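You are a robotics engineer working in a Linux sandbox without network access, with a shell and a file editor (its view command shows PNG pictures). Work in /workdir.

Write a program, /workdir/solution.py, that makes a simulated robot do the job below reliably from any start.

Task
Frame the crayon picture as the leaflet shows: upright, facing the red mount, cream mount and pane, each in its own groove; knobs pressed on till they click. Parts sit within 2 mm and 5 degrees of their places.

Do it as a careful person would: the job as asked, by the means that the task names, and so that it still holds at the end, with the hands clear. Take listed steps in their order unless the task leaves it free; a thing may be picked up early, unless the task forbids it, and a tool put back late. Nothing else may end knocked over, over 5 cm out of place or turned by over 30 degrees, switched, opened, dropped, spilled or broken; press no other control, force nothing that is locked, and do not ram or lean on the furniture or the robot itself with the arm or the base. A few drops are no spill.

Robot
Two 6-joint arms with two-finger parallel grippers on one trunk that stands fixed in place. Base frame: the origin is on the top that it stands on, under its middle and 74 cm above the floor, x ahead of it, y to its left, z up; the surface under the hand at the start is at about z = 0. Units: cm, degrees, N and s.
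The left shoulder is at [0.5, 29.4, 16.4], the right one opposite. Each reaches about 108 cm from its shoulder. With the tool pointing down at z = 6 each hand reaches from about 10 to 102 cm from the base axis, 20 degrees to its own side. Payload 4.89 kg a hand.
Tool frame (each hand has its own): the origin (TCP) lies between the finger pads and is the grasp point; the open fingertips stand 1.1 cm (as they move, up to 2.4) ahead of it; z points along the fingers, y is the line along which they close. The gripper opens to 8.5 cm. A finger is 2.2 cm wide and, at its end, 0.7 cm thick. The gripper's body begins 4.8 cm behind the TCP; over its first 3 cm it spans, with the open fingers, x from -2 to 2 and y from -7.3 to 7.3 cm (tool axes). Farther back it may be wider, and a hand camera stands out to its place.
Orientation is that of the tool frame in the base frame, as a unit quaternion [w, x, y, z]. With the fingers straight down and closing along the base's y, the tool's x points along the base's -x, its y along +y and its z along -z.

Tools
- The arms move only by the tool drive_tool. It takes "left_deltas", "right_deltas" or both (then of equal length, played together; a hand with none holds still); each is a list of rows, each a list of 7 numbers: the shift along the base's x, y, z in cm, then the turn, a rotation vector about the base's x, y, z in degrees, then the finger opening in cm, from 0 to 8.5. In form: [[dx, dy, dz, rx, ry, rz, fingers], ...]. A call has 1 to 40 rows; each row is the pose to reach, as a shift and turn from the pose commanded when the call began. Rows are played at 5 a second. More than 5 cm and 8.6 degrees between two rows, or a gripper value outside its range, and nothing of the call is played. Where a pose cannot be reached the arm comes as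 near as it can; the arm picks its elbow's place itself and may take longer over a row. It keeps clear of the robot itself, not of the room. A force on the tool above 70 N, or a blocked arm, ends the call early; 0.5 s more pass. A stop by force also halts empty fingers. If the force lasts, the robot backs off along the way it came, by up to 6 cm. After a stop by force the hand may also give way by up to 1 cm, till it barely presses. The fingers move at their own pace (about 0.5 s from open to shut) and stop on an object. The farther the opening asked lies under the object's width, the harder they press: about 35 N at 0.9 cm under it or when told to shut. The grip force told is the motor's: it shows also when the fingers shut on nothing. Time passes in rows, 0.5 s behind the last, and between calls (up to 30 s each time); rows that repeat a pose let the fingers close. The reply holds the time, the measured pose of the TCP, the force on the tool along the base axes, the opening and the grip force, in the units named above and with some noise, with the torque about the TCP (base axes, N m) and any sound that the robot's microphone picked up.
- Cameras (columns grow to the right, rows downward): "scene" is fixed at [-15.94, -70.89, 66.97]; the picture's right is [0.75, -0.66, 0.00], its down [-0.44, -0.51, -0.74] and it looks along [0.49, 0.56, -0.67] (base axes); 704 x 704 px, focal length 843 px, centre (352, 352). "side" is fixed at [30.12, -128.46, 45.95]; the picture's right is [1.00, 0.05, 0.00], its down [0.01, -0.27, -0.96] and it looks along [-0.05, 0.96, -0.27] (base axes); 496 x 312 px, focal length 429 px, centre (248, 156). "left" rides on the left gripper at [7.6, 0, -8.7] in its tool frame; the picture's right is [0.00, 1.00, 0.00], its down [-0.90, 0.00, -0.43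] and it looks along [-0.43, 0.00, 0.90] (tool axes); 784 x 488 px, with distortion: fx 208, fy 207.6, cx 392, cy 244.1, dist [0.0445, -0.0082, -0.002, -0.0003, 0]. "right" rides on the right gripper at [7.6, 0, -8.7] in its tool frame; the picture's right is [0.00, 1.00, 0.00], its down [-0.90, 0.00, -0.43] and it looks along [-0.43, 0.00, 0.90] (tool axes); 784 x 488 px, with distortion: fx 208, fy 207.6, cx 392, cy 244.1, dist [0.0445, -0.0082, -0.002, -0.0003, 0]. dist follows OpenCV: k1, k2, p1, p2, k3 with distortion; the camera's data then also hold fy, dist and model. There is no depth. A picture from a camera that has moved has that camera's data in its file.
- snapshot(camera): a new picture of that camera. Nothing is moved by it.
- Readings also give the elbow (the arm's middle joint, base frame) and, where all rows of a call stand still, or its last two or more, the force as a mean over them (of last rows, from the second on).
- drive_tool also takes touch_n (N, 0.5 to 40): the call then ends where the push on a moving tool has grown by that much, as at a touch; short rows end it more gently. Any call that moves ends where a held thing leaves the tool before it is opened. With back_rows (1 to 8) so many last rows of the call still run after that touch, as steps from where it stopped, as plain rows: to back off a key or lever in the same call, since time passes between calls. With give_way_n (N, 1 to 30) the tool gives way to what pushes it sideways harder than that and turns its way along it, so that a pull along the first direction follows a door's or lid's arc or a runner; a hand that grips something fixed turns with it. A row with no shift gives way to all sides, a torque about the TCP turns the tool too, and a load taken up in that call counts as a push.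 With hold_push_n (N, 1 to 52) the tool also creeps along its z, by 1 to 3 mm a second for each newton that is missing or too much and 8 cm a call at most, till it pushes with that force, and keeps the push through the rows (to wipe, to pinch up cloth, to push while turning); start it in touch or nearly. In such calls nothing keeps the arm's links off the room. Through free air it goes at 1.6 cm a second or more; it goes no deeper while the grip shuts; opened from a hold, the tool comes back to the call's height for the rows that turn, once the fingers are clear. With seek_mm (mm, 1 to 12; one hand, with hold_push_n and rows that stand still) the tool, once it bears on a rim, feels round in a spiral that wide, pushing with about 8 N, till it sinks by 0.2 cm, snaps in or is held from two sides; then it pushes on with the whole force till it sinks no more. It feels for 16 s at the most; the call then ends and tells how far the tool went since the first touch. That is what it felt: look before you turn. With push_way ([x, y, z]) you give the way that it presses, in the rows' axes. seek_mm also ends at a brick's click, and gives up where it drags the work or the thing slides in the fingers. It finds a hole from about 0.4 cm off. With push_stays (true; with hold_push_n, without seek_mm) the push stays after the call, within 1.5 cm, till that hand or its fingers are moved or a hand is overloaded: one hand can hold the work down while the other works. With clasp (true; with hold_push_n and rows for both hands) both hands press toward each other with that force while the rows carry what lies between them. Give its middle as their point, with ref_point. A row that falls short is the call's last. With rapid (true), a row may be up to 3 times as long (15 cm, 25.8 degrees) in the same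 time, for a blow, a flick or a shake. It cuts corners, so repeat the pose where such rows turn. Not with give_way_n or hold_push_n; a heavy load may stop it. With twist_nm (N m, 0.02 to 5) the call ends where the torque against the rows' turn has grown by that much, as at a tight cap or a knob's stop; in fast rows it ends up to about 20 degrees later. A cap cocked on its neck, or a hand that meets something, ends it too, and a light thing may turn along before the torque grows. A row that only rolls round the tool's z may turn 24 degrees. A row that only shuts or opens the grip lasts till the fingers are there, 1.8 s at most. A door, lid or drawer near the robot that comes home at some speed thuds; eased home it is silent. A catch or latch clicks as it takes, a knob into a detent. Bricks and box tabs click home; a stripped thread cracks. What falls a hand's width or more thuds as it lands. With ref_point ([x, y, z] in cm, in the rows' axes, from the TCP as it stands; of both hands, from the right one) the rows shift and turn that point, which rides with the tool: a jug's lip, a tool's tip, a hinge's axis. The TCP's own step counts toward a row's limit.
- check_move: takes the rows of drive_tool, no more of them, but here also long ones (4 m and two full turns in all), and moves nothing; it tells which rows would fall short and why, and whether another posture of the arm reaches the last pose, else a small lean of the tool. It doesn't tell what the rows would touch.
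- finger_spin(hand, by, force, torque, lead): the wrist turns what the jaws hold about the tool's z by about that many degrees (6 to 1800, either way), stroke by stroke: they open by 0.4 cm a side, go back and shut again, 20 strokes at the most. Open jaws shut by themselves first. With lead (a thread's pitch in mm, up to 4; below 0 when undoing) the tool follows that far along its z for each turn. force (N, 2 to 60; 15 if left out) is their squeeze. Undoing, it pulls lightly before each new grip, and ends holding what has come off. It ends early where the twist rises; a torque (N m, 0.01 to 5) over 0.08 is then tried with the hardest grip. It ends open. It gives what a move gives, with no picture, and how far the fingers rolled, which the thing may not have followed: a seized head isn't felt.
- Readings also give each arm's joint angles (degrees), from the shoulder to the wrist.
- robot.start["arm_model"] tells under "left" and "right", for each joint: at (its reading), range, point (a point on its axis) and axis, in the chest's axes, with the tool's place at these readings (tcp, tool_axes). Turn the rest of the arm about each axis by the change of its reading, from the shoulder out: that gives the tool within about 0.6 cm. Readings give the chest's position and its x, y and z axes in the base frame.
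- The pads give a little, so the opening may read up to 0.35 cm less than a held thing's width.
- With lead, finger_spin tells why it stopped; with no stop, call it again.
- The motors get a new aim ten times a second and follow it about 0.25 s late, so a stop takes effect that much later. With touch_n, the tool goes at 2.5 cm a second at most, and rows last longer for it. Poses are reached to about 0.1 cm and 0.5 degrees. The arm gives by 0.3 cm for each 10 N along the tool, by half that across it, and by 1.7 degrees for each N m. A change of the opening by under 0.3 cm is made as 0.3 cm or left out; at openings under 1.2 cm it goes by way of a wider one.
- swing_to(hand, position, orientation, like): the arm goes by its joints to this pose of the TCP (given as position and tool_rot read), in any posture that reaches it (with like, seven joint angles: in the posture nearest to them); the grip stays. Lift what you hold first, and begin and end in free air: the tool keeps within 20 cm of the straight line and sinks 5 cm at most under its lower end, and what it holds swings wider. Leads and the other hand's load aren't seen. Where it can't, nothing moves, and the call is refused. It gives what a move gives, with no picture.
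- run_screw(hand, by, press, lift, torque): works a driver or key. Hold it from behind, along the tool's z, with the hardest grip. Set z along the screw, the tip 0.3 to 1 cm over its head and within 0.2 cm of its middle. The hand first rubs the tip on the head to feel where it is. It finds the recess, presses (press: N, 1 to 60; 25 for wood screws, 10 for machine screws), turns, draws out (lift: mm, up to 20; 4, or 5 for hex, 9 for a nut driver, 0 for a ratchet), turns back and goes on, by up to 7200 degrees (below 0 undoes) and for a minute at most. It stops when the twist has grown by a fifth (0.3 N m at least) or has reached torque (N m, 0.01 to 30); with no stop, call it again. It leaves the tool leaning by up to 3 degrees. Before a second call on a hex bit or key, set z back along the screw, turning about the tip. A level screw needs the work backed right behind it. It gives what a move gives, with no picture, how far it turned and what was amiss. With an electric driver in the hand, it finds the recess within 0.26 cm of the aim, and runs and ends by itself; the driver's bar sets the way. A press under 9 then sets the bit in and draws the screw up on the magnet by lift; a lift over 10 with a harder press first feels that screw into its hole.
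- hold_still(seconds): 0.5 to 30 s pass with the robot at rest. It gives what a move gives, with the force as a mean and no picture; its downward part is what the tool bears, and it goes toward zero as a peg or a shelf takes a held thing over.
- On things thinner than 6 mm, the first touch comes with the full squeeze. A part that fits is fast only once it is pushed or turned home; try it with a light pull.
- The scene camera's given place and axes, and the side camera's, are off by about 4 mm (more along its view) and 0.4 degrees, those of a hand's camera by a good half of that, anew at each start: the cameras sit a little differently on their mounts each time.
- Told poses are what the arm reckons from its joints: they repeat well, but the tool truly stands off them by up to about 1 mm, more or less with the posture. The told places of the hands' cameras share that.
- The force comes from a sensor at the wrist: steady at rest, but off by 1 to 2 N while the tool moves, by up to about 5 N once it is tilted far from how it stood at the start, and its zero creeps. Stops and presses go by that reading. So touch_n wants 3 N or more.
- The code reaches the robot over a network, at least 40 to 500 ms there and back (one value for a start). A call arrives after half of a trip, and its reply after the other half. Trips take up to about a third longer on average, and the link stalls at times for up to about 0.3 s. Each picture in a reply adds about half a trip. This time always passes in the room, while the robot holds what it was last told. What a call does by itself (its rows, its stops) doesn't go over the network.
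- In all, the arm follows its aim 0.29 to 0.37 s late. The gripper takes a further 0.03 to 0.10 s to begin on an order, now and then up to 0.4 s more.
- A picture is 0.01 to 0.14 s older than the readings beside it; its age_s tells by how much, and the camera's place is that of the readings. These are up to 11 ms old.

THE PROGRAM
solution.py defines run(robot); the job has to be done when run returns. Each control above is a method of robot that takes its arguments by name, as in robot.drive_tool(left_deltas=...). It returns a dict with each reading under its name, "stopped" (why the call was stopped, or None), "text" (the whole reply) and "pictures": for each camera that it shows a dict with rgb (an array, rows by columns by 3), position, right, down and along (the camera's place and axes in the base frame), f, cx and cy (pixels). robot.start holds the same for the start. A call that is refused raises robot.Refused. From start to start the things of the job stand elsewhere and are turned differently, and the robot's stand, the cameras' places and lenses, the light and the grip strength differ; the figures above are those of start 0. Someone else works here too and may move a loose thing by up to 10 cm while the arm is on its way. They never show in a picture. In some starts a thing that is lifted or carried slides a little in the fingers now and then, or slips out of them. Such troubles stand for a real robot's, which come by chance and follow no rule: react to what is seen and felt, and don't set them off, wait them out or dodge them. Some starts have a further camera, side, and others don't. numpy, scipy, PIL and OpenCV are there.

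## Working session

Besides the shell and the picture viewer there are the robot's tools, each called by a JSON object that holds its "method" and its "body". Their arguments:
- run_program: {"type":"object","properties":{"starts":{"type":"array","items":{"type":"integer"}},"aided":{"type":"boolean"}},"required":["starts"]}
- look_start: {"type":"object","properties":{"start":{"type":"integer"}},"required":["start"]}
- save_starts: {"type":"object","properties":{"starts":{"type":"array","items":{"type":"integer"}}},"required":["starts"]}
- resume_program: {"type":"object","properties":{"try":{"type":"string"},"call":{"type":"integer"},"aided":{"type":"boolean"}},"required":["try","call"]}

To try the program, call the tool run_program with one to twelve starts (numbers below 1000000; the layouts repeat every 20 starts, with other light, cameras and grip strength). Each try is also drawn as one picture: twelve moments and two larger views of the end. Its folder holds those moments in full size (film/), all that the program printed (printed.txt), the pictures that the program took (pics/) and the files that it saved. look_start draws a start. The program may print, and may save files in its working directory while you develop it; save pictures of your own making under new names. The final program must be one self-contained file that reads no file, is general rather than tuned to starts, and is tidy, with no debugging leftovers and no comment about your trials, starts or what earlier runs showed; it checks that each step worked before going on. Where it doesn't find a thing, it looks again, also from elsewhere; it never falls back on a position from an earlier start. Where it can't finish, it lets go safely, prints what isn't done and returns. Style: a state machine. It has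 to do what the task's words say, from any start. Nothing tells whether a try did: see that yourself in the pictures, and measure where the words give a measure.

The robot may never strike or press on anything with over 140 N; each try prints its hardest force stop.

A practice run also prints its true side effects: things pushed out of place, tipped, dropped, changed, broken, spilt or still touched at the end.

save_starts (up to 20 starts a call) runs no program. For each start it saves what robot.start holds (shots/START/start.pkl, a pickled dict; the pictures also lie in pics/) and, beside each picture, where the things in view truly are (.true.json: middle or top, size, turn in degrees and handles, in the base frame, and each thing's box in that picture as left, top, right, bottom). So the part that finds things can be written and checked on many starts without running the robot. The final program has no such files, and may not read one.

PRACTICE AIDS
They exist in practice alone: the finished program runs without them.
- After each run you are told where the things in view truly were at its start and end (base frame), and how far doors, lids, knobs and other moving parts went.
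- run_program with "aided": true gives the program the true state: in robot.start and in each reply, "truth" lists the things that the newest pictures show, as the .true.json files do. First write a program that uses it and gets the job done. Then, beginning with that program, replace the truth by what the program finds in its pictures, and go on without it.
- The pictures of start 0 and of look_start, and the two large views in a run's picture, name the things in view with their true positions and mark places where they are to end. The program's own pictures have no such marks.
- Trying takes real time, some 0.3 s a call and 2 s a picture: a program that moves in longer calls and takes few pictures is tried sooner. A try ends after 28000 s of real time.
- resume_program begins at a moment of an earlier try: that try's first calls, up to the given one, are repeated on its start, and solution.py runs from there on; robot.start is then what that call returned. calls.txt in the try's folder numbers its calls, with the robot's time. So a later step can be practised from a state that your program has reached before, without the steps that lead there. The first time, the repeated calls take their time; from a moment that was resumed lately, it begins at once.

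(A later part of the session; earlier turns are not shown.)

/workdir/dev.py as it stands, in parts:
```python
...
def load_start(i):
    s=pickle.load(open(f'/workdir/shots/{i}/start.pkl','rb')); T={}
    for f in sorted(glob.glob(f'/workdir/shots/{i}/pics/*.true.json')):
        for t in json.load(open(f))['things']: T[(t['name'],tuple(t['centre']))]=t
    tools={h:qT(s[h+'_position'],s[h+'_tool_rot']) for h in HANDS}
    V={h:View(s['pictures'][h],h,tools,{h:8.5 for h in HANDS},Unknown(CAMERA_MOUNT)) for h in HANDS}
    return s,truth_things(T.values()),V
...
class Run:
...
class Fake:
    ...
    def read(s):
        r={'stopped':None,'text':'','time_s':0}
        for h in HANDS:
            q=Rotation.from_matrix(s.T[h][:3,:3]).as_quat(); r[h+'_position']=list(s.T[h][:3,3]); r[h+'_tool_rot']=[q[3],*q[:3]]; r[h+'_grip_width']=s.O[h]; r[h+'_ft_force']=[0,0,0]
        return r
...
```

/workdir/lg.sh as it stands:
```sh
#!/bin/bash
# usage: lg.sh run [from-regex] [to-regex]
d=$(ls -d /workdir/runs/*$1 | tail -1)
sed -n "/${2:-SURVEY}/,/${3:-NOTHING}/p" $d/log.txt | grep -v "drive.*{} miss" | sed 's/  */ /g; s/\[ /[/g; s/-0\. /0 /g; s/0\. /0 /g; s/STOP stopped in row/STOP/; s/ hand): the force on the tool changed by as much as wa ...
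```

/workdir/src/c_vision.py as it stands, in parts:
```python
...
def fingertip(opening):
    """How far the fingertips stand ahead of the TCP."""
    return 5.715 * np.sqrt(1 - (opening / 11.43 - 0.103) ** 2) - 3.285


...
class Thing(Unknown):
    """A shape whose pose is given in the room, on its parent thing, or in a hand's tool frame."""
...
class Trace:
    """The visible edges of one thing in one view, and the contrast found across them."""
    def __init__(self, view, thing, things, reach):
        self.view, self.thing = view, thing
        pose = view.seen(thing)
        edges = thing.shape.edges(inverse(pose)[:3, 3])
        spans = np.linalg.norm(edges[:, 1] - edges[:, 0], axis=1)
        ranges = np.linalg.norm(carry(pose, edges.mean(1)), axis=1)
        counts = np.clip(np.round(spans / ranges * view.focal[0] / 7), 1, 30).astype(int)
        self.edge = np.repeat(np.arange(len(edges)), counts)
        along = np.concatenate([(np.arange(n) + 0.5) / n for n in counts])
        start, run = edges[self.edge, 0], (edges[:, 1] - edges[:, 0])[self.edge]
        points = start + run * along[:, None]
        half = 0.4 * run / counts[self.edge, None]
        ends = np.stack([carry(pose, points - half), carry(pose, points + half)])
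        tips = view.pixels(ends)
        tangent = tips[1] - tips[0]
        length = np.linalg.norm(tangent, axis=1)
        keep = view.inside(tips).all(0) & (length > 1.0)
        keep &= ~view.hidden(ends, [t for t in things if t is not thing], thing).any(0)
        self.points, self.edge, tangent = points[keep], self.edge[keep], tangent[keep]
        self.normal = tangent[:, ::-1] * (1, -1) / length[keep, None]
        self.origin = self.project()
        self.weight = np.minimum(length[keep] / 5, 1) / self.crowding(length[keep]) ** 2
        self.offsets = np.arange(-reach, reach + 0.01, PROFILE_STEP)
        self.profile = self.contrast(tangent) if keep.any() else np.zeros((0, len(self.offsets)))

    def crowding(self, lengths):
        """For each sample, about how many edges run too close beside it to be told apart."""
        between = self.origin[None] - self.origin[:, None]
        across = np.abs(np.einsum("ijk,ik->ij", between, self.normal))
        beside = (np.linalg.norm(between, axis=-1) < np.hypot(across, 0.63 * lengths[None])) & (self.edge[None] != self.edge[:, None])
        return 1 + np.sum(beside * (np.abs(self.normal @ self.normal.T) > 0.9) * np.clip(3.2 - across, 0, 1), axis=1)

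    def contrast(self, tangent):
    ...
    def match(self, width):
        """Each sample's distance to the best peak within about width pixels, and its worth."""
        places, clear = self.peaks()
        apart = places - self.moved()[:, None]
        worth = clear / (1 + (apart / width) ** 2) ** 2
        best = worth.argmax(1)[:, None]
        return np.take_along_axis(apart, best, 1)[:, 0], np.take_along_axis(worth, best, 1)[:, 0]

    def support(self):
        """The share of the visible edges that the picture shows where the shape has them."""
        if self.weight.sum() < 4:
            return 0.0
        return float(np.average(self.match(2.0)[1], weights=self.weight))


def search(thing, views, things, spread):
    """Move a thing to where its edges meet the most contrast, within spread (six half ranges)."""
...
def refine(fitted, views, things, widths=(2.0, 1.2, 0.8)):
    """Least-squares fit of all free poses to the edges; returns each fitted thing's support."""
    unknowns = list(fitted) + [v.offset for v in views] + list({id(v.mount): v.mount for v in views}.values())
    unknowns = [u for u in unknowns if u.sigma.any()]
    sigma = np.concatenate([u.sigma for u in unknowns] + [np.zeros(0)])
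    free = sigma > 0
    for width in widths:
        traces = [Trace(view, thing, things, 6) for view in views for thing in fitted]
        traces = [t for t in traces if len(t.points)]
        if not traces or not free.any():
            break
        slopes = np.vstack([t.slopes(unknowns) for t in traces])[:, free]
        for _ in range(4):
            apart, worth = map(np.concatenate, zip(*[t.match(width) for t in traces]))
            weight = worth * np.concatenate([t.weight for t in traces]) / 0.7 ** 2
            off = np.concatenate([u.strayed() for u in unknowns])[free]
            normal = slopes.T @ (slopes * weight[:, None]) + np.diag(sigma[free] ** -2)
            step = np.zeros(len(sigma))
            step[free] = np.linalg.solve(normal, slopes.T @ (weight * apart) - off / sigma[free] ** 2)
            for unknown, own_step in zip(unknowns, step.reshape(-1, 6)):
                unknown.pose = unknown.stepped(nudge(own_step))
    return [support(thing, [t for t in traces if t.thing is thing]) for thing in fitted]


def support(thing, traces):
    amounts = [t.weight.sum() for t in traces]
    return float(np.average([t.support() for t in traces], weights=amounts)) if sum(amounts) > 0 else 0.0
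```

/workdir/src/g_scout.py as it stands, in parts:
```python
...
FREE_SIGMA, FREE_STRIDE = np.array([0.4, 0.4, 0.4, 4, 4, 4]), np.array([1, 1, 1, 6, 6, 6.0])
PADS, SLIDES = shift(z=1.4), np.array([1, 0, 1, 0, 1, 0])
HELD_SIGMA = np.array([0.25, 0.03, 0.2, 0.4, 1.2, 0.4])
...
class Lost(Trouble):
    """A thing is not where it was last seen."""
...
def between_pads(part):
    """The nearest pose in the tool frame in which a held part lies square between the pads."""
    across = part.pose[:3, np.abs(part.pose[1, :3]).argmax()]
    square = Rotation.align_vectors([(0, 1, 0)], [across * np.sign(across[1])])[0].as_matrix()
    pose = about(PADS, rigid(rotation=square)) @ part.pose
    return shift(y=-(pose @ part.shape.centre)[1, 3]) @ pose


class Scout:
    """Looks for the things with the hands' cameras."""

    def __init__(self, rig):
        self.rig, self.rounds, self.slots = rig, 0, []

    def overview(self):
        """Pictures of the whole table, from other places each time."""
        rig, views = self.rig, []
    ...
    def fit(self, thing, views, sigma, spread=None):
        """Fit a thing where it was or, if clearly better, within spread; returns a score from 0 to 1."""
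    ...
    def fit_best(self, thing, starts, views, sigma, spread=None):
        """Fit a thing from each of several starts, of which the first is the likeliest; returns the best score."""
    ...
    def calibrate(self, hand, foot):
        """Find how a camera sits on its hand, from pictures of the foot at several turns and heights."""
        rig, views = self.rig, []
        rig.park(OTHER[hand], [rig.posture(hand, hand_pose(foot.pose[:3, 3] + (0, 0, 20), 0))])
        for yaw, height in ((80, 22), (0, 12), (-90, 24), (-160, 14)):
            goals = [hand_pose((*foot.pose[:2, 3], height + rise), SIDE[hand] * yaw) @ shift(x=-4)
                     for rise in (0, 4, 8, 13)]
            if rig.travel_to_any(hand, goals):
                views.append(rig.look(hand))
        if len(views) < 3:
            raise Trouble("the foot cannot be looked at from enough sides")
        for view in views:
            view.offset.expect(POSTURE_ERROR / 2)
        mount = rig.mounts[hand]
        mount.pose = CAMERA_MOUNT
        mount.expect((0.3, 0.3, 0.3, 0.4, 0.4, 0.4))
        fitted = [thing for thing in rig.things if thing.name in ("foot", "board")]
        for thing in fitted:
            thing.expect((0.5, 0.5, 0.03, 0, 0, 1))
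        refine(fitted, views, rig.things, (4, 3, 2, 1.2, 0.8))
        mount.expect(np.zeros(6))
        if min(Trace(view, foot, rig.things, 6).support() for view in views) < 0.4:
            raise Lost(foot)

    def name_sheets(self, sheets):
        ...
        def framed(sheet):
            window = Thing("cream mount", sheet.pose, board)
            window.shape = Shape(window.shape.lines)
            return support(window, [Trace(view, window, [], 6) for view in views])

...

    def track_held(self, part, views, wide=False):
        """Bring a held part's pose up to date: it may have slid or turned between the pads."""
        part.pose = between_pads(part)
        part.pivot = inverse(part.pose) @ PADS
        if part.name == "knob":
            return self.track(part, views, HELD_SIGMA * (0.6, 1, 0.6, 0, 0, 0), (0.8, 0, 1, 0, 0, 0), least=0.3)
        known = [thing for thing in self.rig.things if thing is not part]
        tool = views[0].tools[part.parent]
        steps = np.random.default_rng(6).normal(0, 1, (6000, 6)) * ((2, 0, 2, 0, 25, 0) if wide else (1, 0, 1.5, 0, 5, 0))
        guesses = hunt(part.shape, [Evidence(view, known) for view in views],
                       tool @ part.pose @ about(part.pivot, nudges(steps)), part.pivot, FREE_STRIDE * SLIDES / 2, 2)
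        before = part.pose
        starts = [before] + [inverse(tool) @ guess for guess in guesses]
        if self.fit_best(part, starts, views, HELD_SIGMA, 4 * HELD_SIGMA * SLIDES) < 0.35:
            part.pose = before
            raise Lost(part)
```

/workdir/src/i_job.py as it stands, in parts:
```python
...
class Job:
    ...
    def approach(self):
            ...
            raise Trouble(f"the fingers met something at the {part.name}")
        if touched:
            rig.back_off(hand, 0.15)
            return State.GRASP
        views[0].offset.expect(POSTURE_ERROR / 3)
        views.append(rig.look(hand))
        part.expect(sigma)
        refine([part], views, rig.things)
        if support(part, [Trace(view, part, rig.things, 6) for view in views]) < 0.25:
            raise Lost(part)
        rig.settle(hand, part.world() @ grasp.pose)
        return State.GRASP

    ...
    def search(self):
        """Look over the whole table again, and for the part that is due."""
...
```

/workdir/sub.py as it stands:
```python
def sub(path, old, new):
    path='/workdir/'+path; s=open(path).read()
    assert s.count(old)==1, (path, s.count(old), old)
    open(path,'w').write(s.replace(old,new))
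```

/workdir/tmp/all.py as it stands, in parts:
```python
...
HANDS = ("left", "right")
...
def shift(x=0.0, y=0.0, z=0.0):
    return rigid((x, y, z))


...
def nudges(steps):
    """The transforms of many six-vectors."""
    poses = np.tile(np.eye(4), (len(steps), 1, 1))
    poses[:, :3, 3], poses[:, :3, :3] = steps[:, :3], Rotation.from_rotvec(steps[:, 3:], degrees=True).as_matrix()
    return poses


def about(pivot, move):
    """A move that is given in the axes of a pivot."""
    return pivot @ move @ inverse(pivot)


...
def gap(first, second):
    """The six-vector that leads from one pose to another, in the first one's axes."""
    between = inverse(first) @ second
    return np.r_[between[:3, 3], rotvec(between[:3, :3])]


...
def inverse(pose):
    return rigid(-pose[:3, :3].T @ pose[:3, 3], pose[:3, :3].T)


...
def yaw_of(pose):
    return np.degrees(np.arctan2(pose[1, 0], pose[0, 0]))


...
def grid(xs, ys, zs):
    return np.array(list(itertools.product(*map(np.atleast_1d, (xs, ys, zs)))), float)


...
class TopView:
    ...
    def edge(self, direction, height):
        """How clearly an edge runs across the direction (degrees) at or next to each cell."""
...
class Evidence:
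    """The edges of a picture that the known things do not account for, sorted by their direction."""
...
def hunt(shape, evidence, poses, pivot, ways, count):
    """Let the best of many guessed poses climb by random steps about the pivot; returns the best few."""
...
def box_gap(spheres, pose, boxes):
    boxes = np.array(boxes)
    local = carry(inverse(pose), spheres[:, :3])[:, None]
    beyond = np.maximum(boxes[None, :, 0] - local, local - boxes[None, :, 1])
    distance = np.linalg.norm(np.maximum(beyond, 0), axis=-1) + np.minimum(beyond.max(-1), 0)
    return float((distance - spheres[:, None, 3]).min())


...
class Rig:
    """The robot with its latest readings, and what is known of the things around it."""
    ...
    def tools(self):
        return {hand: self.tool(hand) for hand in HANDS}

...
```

```bash
cd /workdir; cat > tmp/e.py <<'E'
from sub import sub
sub('src/c_vision.py','''        self.points, self.edge, tangent = points[keep], self.edge[keep], tangent[keep]
''','''        self.points, self.edge, tangent = points[keep], self.edge[keep], tangent[keep]
        self.way = np.abs(run[keep]).argmax(1)
''')
sub('src/c_vision.py','''        beside = (np.linalg.norm(between, axis=-1) < np.hypot(across, 0.63 * lengths[None])) & (self.edge[None] != self.edge[:, None])
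        return 1 + np.sum(beside * (np.abs(self.normal @ self.normal.T) > 0.9) * np.clip(3.2 - across, 0, 1), axis=1)
''','''        beside = np.linalg.norm(between, axis=-1) < np.hypot(across, 0.63 * lengths[None])
        beside &= (self.edge[None] != self.edge[:, None]) & (np.abs(self.normal @ self.normal.T) > 0.9)
        return 1 + np.sum(beside * np.clip(3.2 - across, 0, 1), axis=1)
''')
sub('src/c_vision.py','''
    def support(self):
        """The share of the visible edges that the picture shows where the shape has them."""
        if self.weight.sum() < 4:
            return 0.0
        return float(np.average(self.match(2.0)[1], weights=self.weight))

''','''

def agreement(traces, unseen=0.0):
    """How well the pictures show the traced edges, from 0 to 1. Edges of each direction count alike."""
    ways, weights = (np.concatenate([getattr(t, name) for t in traces] + [[]]) for name in ("way", "weight"))
    if weights.sum() < 4:
        return unseen
    worth = np.concatenate([t.match(2.0)[1] for t in traces if len(t.points)])
    amounts = np.bincount(ways.astype(int), weights)
    return float(np.average(worth, weights=weights / np.maximum(amounts, 12)[ways.astype(int)]))


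def support(thing, views, things, unseen=0.0):
    return agreement([Trace(view, thing, things, 6) for view in views], unseen)

''')
sub('src/c_vision.py','''    return [support(thing, [t for t in traces if t.thing is thing]) for thing in fitted]


def support(thing, traces):
    amounts = [t.weight.sum() for t in traces]
    return float(np.average([t.support() for t in traces], weights=amounts)) if sum(amounts) > 0 else 0.0
''','''    return [agreement([t for t in traces if t.thing is thing]) for thing in fitted]
''')
sub('src/g_scout.py','min(Trace(view, foot, rig.things, 6).support() for view in views) < 0.4','min(support(foot, [view], rig.things) for view in views) < 0.4')
sub('src/g_scout.py','support(window, [Trace(view, window, [], 6) for view in views])','support(window, views, [])')
sub('src/i_job.py','support(part, [Trace(view, part, rig.things, 6) for view in views])','support(part, views, rig.things)')
s=open('src/g_scout.py').read()
i=s.index('    def track_held(')
s=s[:i]+'''    def track_held(self, part, views, wide=False):
        """Bring a held part's pose up to date: it may have slid or turned between the pads."""
        things, tool, opening = self.rig.things, views[0].tools[part.parent], views[0].openings[part.parent]
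        before = part.pose = between_pads(part)
        part.pivot = inverse(before) @ PADS
        sigma = HELD_SIGMA * (1, 1, 1, *[part.name != "knob"] * 3)
        if part.name == "post" and opening < 1.2:
            sigma[[1, 5]] = 0.3, 4

        def rate(pose):
            part.pose = pose
            return support(part, views, things) * pinched(part, opening)

        down = -tool[2, :3] * (1, 0, 1)
        slides = [shift(*down * depth) @ before for depth in np.arange(0, 6, 0.12)]
        rates = np.array([rate(pose) if pinched(Thing(part.name, pose), opening) else 0 for pose in slides])
        peaks = np.flatnonzero(rates == ndimage.maximum_filter1d(rates, 7))
        starts = [slides[index] for index in peaks[np.argsort(-rates[peaks])][:2]]
        score = self.fit_best(part, starts, views, sigma, 2 * sigma * SLIDES) * pinched(part, opening)
        if score < 0.55 and part.name != "knob" or wide:
            spread = (2, 0, 2, 0, 25, 0) if wide else (1, 0, 1.5, 0, 8, 0)
            guesses = tool @ before @ about(part.pivot, nudges(np.random.default_rng(6).normal(0, spread, (6000, 6))))
            evidence = [Evidence(view, [thing for thing in things if thing is not part]) for view in views]
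            guesses = inverse(tool) @ hunt(part.shape, evidence, guesses, part.pivot, FREE_STRIDE * SLIDES / 2, 3)
            starts = [part.pose] + [pose for pose in guesses if pinched(Thing(part.name, pose), opening)]
            score = self.fit_best(part, starts, views, sigma, 3 * sigma * SLIDES) * pinched(part, opening)
        if score < 0.35:
            part.pose = before
            raise Lost(part)
'''
s=s.replace('''class Scout:''','''def pinched(part, opening):
    """Whether a part with its pose in the tool frame lies against both pads."""
    tip = fingertip(opening)
    pads = [grid((-1, 0, 1), side * opening / 2, tip - np.arange(0.2, 3.5, 0.5)) for side in (-1, 1)]
    return all(box_gap(np.c_[pad, np.full(len(pad), 0.25)], part.pose, part.shape.bulk) < 0 for pad in pads)


class Scout:''')
open('src/g_scout.py','w').write(s)
E
./py tmp/e.py
cat > tmp/th.py <<'E'
from dev import *
import sys,time,re
for run in sys.argv[1:]:
    R=Run(run); log=open(R.d+'/log.txt').read().split('\n'); st=''
    for l in log:
        if '==' in l: st=l.split()[2]
        m=re.search(r'joint#(\d+)',l)
        if m and st=='ALIGN':
            k=int(m[1]); V,T,F=R.fit(k); p=F[1]; old=p.pose.copy()
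            # the pose before this measure
            j=k-1
            while R.F[j]['things'][R.F[j]['fitted'][0]][0]!='foot': j-=1
            _,T0,_=R.fit(j); p.pose=[t for t in T0 if t.parent in HANDS][0].pose; b=p.pose.copy()
            rig=Rig(Fake()); rig.things=T; sc=Scout(rig); t0=time.time()
            try: sc.track_held(p,V); ok=''
            except Lost: ok='LOST'
            print(run,k,p.name,'%.1fs'%(time.time()-t0),'score %.2f'%support(p,V,T),ok,'slid',gap(PADS,p.pose@inverse(b)@PADS).round(2),'vs old',gap(old,p.pose).round(2),'foot %.2f'%support(F[0],V,T))
E
(./py tmp/th.py 026_start21 026_start107 > tmp/o1.txt 2>&1 & ./py tmp/th.py 026_start43 > tmp/o2.txt 2>&1; wait); cat tmp/o1.txt tmp/o2.txt | sed 's/  */ /g'
```

```text
026_start21 33 post 2.3s score 0.77 slid [ 0.01 -0.03 0.01 -0.09 0.2 -0.08] vs old [ 0. 0. 0. 0.01 0. -0.06] foot 0.85
026_start21 56 post 1.6s score 0.76 slid [ 0.03 -0.03 -0.03 -0.19 0.06 -0.11] vs old [-0. -0. -0. -0.02 0.01 -0.01] foot 0.87
026_start21 79 picture 1.0s score 0.85 slid [-0.01 -0.01 0.6 0.13 0.14 0.01] vs old [-0. -0.01 -0. -0.02 -0. 0.01] foot 0.84
026_start21 89 picture 0.6s score 0.86 slid [ 0. 0. -0.01 -0.06 -0.06 -0.01] vs old [-0. -0. -0. -0.01 -0. 0.02] foot 0.84
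026_start21 118 red mount 0.8s score 0.82 slid [-0.02 -0.01 -0.12 -0.18 0.2 0.08] vs old [-0. 0.01 0. 0.05 -0. 0.05] foot 0.85
026_start21 149 cream mount 1.1s score 0.76 slid [ 0. 0. -0.07 -0.59 0.08 0.06] vs old [-0. -0.01 -0. -0.06 0. 0.01] foot 0.87
026_start21 180 pane 1.2s score 0.67 slid [-0.03 0. -0.02 -0.27 0.17 -0.02] vs old [-0.01 -0. -0. 0.02 -0.02 0.05] foot 0.85
026_start21 211 rail 1.6s score 0.79 slid [ 0. -0.03 -0.02 -0.12 -0.53 0.37] vs old [-0. 0. 0. -0.04 -0.02 0.04] foot 0.84
026_start21 336 knob 0.6s score 0.79 slid [-0.05 0.01 0.04 -0. -0. -0. ] vs old [0. 0. 0. 0. 0. 0.] foot 0.83
026_start21 356 knob 0.6s score 0.80 slid [ 0.03 -0.01 0.16 -0. -0. 0. ] vs old [ 0. 0. -0.01 -0. -0. 0. ] foot 0.76
026_start107 117 post 1.8s score 0.77 slid [ 0.03 0.01 2.2 -0.05 0.19 -0.18] vs old [-0. -0. 1.69 -0.06 0.05 -0.16] foot 0.84
026_start107 130 post 15.0s score 0.45 LOST slid [ 0. -0.02 0. -0.01 0. 0.34] vs old [-0.24 0.04 -0.06 0.14 0.73 -0.3 ] foot 0.83
026_start43 33 post 2.0s score 0.76 slid [-0.01 0.01 0.52 0.01 -0.2 0.04] vs old [-0. -0. -0. 0. 0.01 0.02] foot 0.73
026_start43 43 post 1.4s score 0.76 slid [ 0. -0. -0. -0. -0.02 -0.07] vs old [ 0. -0. 0.01 -0.01 -0.02 -0.01] foot 0.73
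026_start43 66 post 2.6s score 0.74 slid [-0.04 0.01 0.05 0.01 0.44 0.07] vs old [-0.01 -0. 0. -0.01 0.04 0.09] foot 0.73
026_start43 92 picture 1.0s score 0.84 slid [ 0.02 -0.01 -0. -0.35 0.1 -0.04] vs old [-0. 0. 0. 0.03 0.01 0.02] foot 0.69
026_start43 124 red mount 1.5s score 0.86 slid [ 0.02 0. 0.46 -0.24 0.22 0.03] vs old [-0. 0.01 -0. 0.03 0.01 0. ] foot 0.67
026_start43 134 red mount 1.7s score 0.87 slid [-0.01 0. 0.05 0.03 -0.06 -0.02] vs old [-0. 0.01 0. 0.04 0.01 -0. ] foot 0.69
026_start43 165 cream mount 1.4s score 0.67 slid [-0.02 -0.02 0.05 -0.28 0.03 -0.16] vs old [-0. 0. 0. 0.04 0. 0.02] foot 0.68
026_start43 280 cream mount 15.8s score 0.37 LOST slid [ 0. 0.03 0. -0.71 0. 0.57] vs old [-0.83 0.19 -1.13 0.72 -0.06 -0.16] foot 0.57
026_start43 290 cream mount 11.5s score 0.40 LOST slid [ 0. -0.04 0. 0.72 -0. 0.15] vs old [ 0.06 0.16 -0. 0.7 -0.03 0.01] foot 0.53
026_start43 1022 cream mount 10.6s score 0.43 LOST slid [ 0. -0.03 -0. 0.51 -0. -0.12] vs old [-1.09 -0.05 -0.47 -0.48 0.04 0.04] foot 0.56
026_start43 1032 cream mount 11.7s score 0.56 LOST slid [ 0. -0.04 -0. -0.48 0. -0.04] vs old [-0.06 0. 0.07 -0.22 0.41 -0.02] foot 0.62
```

```bash
cd /workdir; cat > tmp/tv.py <<'E'
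from dev import *
import sys,time,re
for run in sys.argv[1:]:
    R=Run(run); log=open(R.d+'/log.txt').read().split('\n'); st=''
    for l in log:
        if '==' in l: st=l.split()[2]
        m=re.search(r'fit#(\d+) foot',l)
        if m and st=='VERIFY':
            k=int(m[1]); V,T,F=R.fit(k); _,_,F1=R.fit(k+1); nm=F1[0].name
            p=T[R.F[k+1]['fitted'][0]]; b=p.pose.copy(); p.pivot=p.shape.centre
            rig=Rig(Fake()); rig.things=T; sc=Scout(rig)
            sig=np.array([0.1,0.08,0.08,0.4,0.3,0.7])*(1,1,1,*[nm!='knob']*3)
            s=sc.fit(p,V,sig); d=gap(b@p.pivot,p.pose@p.pivot); each=[round(support(p,[v],T),2) for v in V]
            r=[]
            for h in np.arange(0.3,5,0.15): p.pose=shift(z=h)@b; r.append(support(p,V,T))
            print(run,k,nm,'seat %.2f'%s,each,d.round(2),'raised max %.2f at %.2f'%(max(r),0.3+0.15*np.argmax(r)),'foot %.2f'%support(F[0],V,T),'boards',[round(support(t,V,T,-1),2) for t in T if t.name in('board','leaflet')])
E
(./py tmp/tv.py 026_start21 026_start107 > tmp/o1.txt 2>&1 & ./py tmp/tv.py 026_start43 > tmp/o2.txt 2>&1; wait); cat tmp/o1.txt tmp/o2.txt | sed 's/  */ /g'; W=150 ./lg.sh 026_start21 "INSERT knob" | grep -v "fit#" | tail -42
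```

```text
026_start21 36 post seat 0.85 [0.84, 0.86] [0. 0.02 0.05 0.09 0.04 0.06] raised max 0.55 at 0.30 foot 0.82 boards [0.57, 0.59, 0.87]
026_start21 59 post seat 0.82 [0.81, 0.83] [-0.04 -0.01 0.03 -0.13 0.01 -0.01] raised max 0.49 at 0.30 foot 0.85 boards [0.42, 0.83, 0.78]
026_start21 92 picture seat 0.90 [0.87, 0.92] [-0.04 -0. 0.03 0.1 -0.09 -0.08] raised max 0.62 at 1.95 foot 0.85 boards [0.63, 0.86, 0.72]
026_start21 123 red mount seat 0.81 [0.85, 0.8] [ 0.05 0.03 -0.02 -0.54 0.05 -0.06] raised max 0.66 at 0.30 foot 0.86 boards [0.62, 0.86, 0.71]
026_start21 154 cream mount seat 0.82 [0.88, 0.81] [ 0.02 0.02 0.04 -0.29 -0.05 0.1 ] raised max 0.74 at 1.05 foot 0.87 boards [0.58, 0.89, 0.73]
026_start21 185 pane seat 0.78 [0.87, 0.74] [-0. 0. -0.01 -0.14 -0.04 -0.17] raised max 0.76 at 1.05 foot 0.86 boards [0.58, 0.88, 0.82]
026_start21 214 rail seat 0.76 [0.68, 0.81] [ 0. 0. -0.01 0.31 0.03 0.21] raised max 0.39 at 0.30 foot 0.88 boards [0.59, 0.76, 0.82]
026_start21 339 knob seat 0.75 [0.63, 0.83] [-0.02 0.07 0.01 0. 0. 0. ] raised max 0.45 at 1.05 foot 0.84 boards [0.57, 0.79, 0.72]
026_start21 359 knob seat 0.79 [0.75, 0.8] [-0.01 -0.01 -0.04 0. 0. 0. ] raised max 0.54 at 0.30 foot 0.82 boards [0.69, 0.8, 0.89]
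026_start107 133 post seat 0.00 [0.15, 0.15] [ 0.06 -0.02 -0. 0.09 -0.02 -0.14] raised max 0.27 at 3.45 foot 0.78 boards [0.83, 0.72, -1]
026_start43 46 post seat 0.74 [0.74, 0.76] [-0.03 0.02 0.07 0.07 0.01 -0.03] raised max 0.54 at 0.30 foot 0.68 boards [0.25, 0.52, 0.8]
026_start43 69 post seat 0.78 [0.74, 0.84] [ 0.01 0.02 0.03 0.13 0.02 -0.29] raised max 0.59 at 0.30 foot 0.72 boards [0.35, -1, 0.67]
026_start43 95 picture seat 0.85 [0.9, 0.75] [ 0.02 0.05 0.11 -0.66 0.07 -0.3 ] raised max 0.58 at 1.95 foot 0.65 boards [0.55, 0.62, 0.73]
026_start43 139 red mount seat 0.75 [0.77, 0.74] [ 0. 0.03 -0. -0.43 -0.11 -0.23] raised max 0.70 at 0.30 foot 0.63 boards [0.49, 0.61, 0.78]
026_start43 170 cream mount seat 0.69 [0.81, 0.45] [-0. 0.04 -0.06 -0.62 -0.04 0.19] raised max 0.52 at 0.60 foot 0.72 boards [0.61, 0.39, 0.78]
026_start43 295 cream mount seat 0.41 [0.58, 0.32] [ 0.06 0.04 0.07 -0.42 0.12 -0.22] raised max 0.43 at 1.65 foot 0.65 boards [0.69, 0.73, 0.7]
026_start43 1037 cream mount seat 0.67 [0.64, 0.68] [ 0. -0.08 0.01 0.02 -0.07 0.11] raised max 0.65 at 1.50 foot 0.62 boards [0.78, 0.78, 0.76]
 828.1 == INSERT knob right call 279 cpu 231
 832.4 drive right {'touch_n': 10} rel [-0.04 -0.03 0.37 0.19 -0.02 0.01] F [0 0.4 0.4] open 2.16 
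 835.4 drive right {'touch_n': 10} rel [0.02 -0.03 0.1 0.19 -0.02 0.01] F [-0.1 0.3 2. ] open 2.16 STOP 11 (right) touch
 835.4 == RELEASE knob right call 281 cpu 231
 839.5 == PRESS knob right call 283 cpu 231
 845.4 drive right {'touch_n': 5} miss [-0.03 -0.01 -0.89 0 0 0 ] F [0 0.2 1.8] open 0.00 STOP 17 (right) touch
 847.9 drive right {'hold_push_n': 32, 'push_way': [0, 0, -1]} miss [-0.07 0.03 0.15 0.44 -0.26 0 ] F [-2. -2.3 33.8] open 0.00 ['heard: snap']
 850.6 == VERIFY knob right call 287 cpu 231
 850.6 misfit knob [-0.06 -0.01 -0.05 0 0 0 ]
 850.6 == PLAN right call 289 cpu 232
 850.6 plan right knob grasp [-0.15 0.25 2.51 -8.66 -5. 120 ] open 4.6 direct True
 850.6 == APPROACH knob right call 289 cpu 233
 865.5 drive right {'touch_n': 5} miss [0.01 0 -0.06 -0.05 -0.15 -0.11] F [0.2 -0.2 1. ] open 4.60 
 867.3 == GRASP knob right call 296 cpu 235
 873.5 drive right {'touch_n': 15} rel [-39.55 -4.92 -12.69 0.04 0.43 -131.58] F [0.1 -0.6 -0.1] open 2.16 
 875.4 == CARRY knob right call 300 cpu 235
 888.1 == ALIGN knob right call 302 cpu 236
 888.1 joint#356 [81, 82] foot 0.75 [0.05 -0.06 0.05 0.01 0.03 0.08] | knob 0.79 [-0.09 0 0.09 0 0 0 ] | post 0.71 [0.01 0 0 0 0 0 ] | post 0.80 [0.02
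 894.1 drive right {'touch_n': 3} rel [0.09 0.01 1.61 -0.08 -0.16 -0.12] F [-0.3 -0.5 0.6] open 2.16 
 895.3 == INSERT knob right call 307 cpu 237
 899.7 drive right {'touch_n': 10} rel [-0.04 -0.03 0.42 -0.08 -0.16 -0.12] F [0 -0.3 0.6] open 2.16 
 902.5 drive right {'touch_n': 10} rel [-0.03 0.09 0.12 -0.08 -0.16 -0.12] F [-0.6 -0.4 2.1] open 2.16 STOP 11 (right) touch
 902.5 == RELEASE knob right call 309 cpu 237
 906.7 == PRESS knob right call 311 cpu 237
 912.7 drive right {'touch_n': 5} miss [-0.01 0.03 -0.75 0 0 0 ] F [-0.8 0.4 2. ] open 0.00 STOP 18 (right) touch
 915.2 drive right {'hold_push_n': 32, 'push_way': [0, 0, -1]} miss [-0.14 -0.04 0.16 0.11 -0.33 0 ] F [-2.2 -2.7 33.4] open 0.00 ['heard: snap']
 917.8 == VERIFY knob right call 315 cpu 237
 917.8 misfit knob [-0.01 -0.04 -0.06 0 0 0 ]
 917.8 == PLAN right call 317 cpu 238
 917.8 == INSPECT right call 317 cpu 238
 917.8 == RETIRE right call 317 cpu 238
```

```bash
cd /workdir; cat > tmp/v1.py <<'E'
from dev import *
for n in (3,7,1):
    s,T,V=load_start(n); print(n,[(t.name,t.pose[:2,3].round(1).tolist(),round(yaw_of(t.pose))) for t in T if t.name in('foot','board')])
E
./py tmp/v1.py; grep -h "found \[" runs/026*/log.txt; ls runs/016_start103; cat runs/016_start103/printed.txt | head -30; head -30 runs/016_start103/calls.txt
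```

```text
3 [('foot', [34.8, 0.0], -92), ('board', [32.3, 31.7], -109), ('board', [34.9, -39.4], -82)]
7 [('foot', [35.4, 6.1], -45), ('board', [31.2, 40.0], -80), ('board', [34.4, -27.4], -96)]
1 [('foot', [31.3, 2.1], -24), ('board', [34.8, -33.8], -95), ('board', [34.1, 29.4], -81)]
  26.5   found [('foot', [34.9, -0.1, 88.0]), ('leaflet', [53.1, -2.5, 0.1]), ('board', [35.1, -39.4, -82.2]), ('board', [32.3, 31.6, -109.0])]
  30.0   found [('foot', [35.7, 6.2, 134.8]), ('leaflet', [51.4, 10.2, -1.4]), ('board', [34.7, -27.2, -95.6]), ('board', [31.3, 40.1, -79.3])]
  25.7   found [('foot', [31.3, 2.5, 156.3]), ('leaflet', [53.1, 2.1, -1.0]), ('board', [34.7, -33.5, -95.0]), ('board', [34.2, 29.7, -81.4])]
  26.4   found [('foot', [34.8, 0.3, 88.0]), ('leaflet', [52.9, -2.2, 0.2]), ('board', [35.0, -39.0, -82.1]), ('board', [32.3, 31.8, -109.0])]
calls.txt
film
film.png
pics
printed.txt
solution.py
post dt 34.2 SLID None open 3.6 part z 4.4 dist 47 off [-0.1 -3.3 -0.5] ([35.0, 5.7, 12.3], 49)
post dt 4.1 BAD the fingers do not have the po open 0.0 part z 0.6 dist 0 off [ 0.3 -4.5 -0. ] ([42.0, -49.5, 9.0], 13)
   -> ([42.0, -49.5, 9.0], -86.0, 13, [0.7, 17.2])
picture dt 7.8 BAD the picture did not come free open 0.0 part z 5.1 dist 0 off [ 0.  -0.  -4.5] ([28.4, 33.1, 6.7], 2)
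   -> ([28.4, 33.1, 6.7], -109.0, 2, [0.6, 12.7])
cream mount dt 40.6 SLID None open 0.17 part z 19.1 dist 37 off [ 0.  -0.1 -0.7] ([34.5, -0.1, 24.4], 0)
skip rail touched
skip knob touched
skip knob touched
1 1.6 s drive_tool
2 3.9 s drive_tool
3 5.6 s drive_tool
4 8.1 s drive_tool
5 9.8 s drive_tool
6 13.7 s drive_tool
7 17.9 s drive_tool
8 19.8 s drive_tool
9 21.6 s drive_tool
10 24.1 s drive_tool
11 26.0 s drive_tool
12 31.3 s drive_tool
13 52.1 s hold_still
14 52.3 s snapshot
15 57.6 s drive_tool
16 60.9 s drive_tool
17 63.6 s drive_tool
18 66.7 s drive_tool
19 68.4 s drive_tool
20 70.1 s drive_tool
21 74.2 s drive_tool
22 76.1 s drive_tool
23 78.3 s drive_tool
24 78.5 s snapshot
25 80.7 s drive_tool
26 84.2 s drive_tool
27 84.4 s snapshot
28 88.7 s drive_tool
29 92.0 s drive_tool
30 95.2 s drive_tool
```

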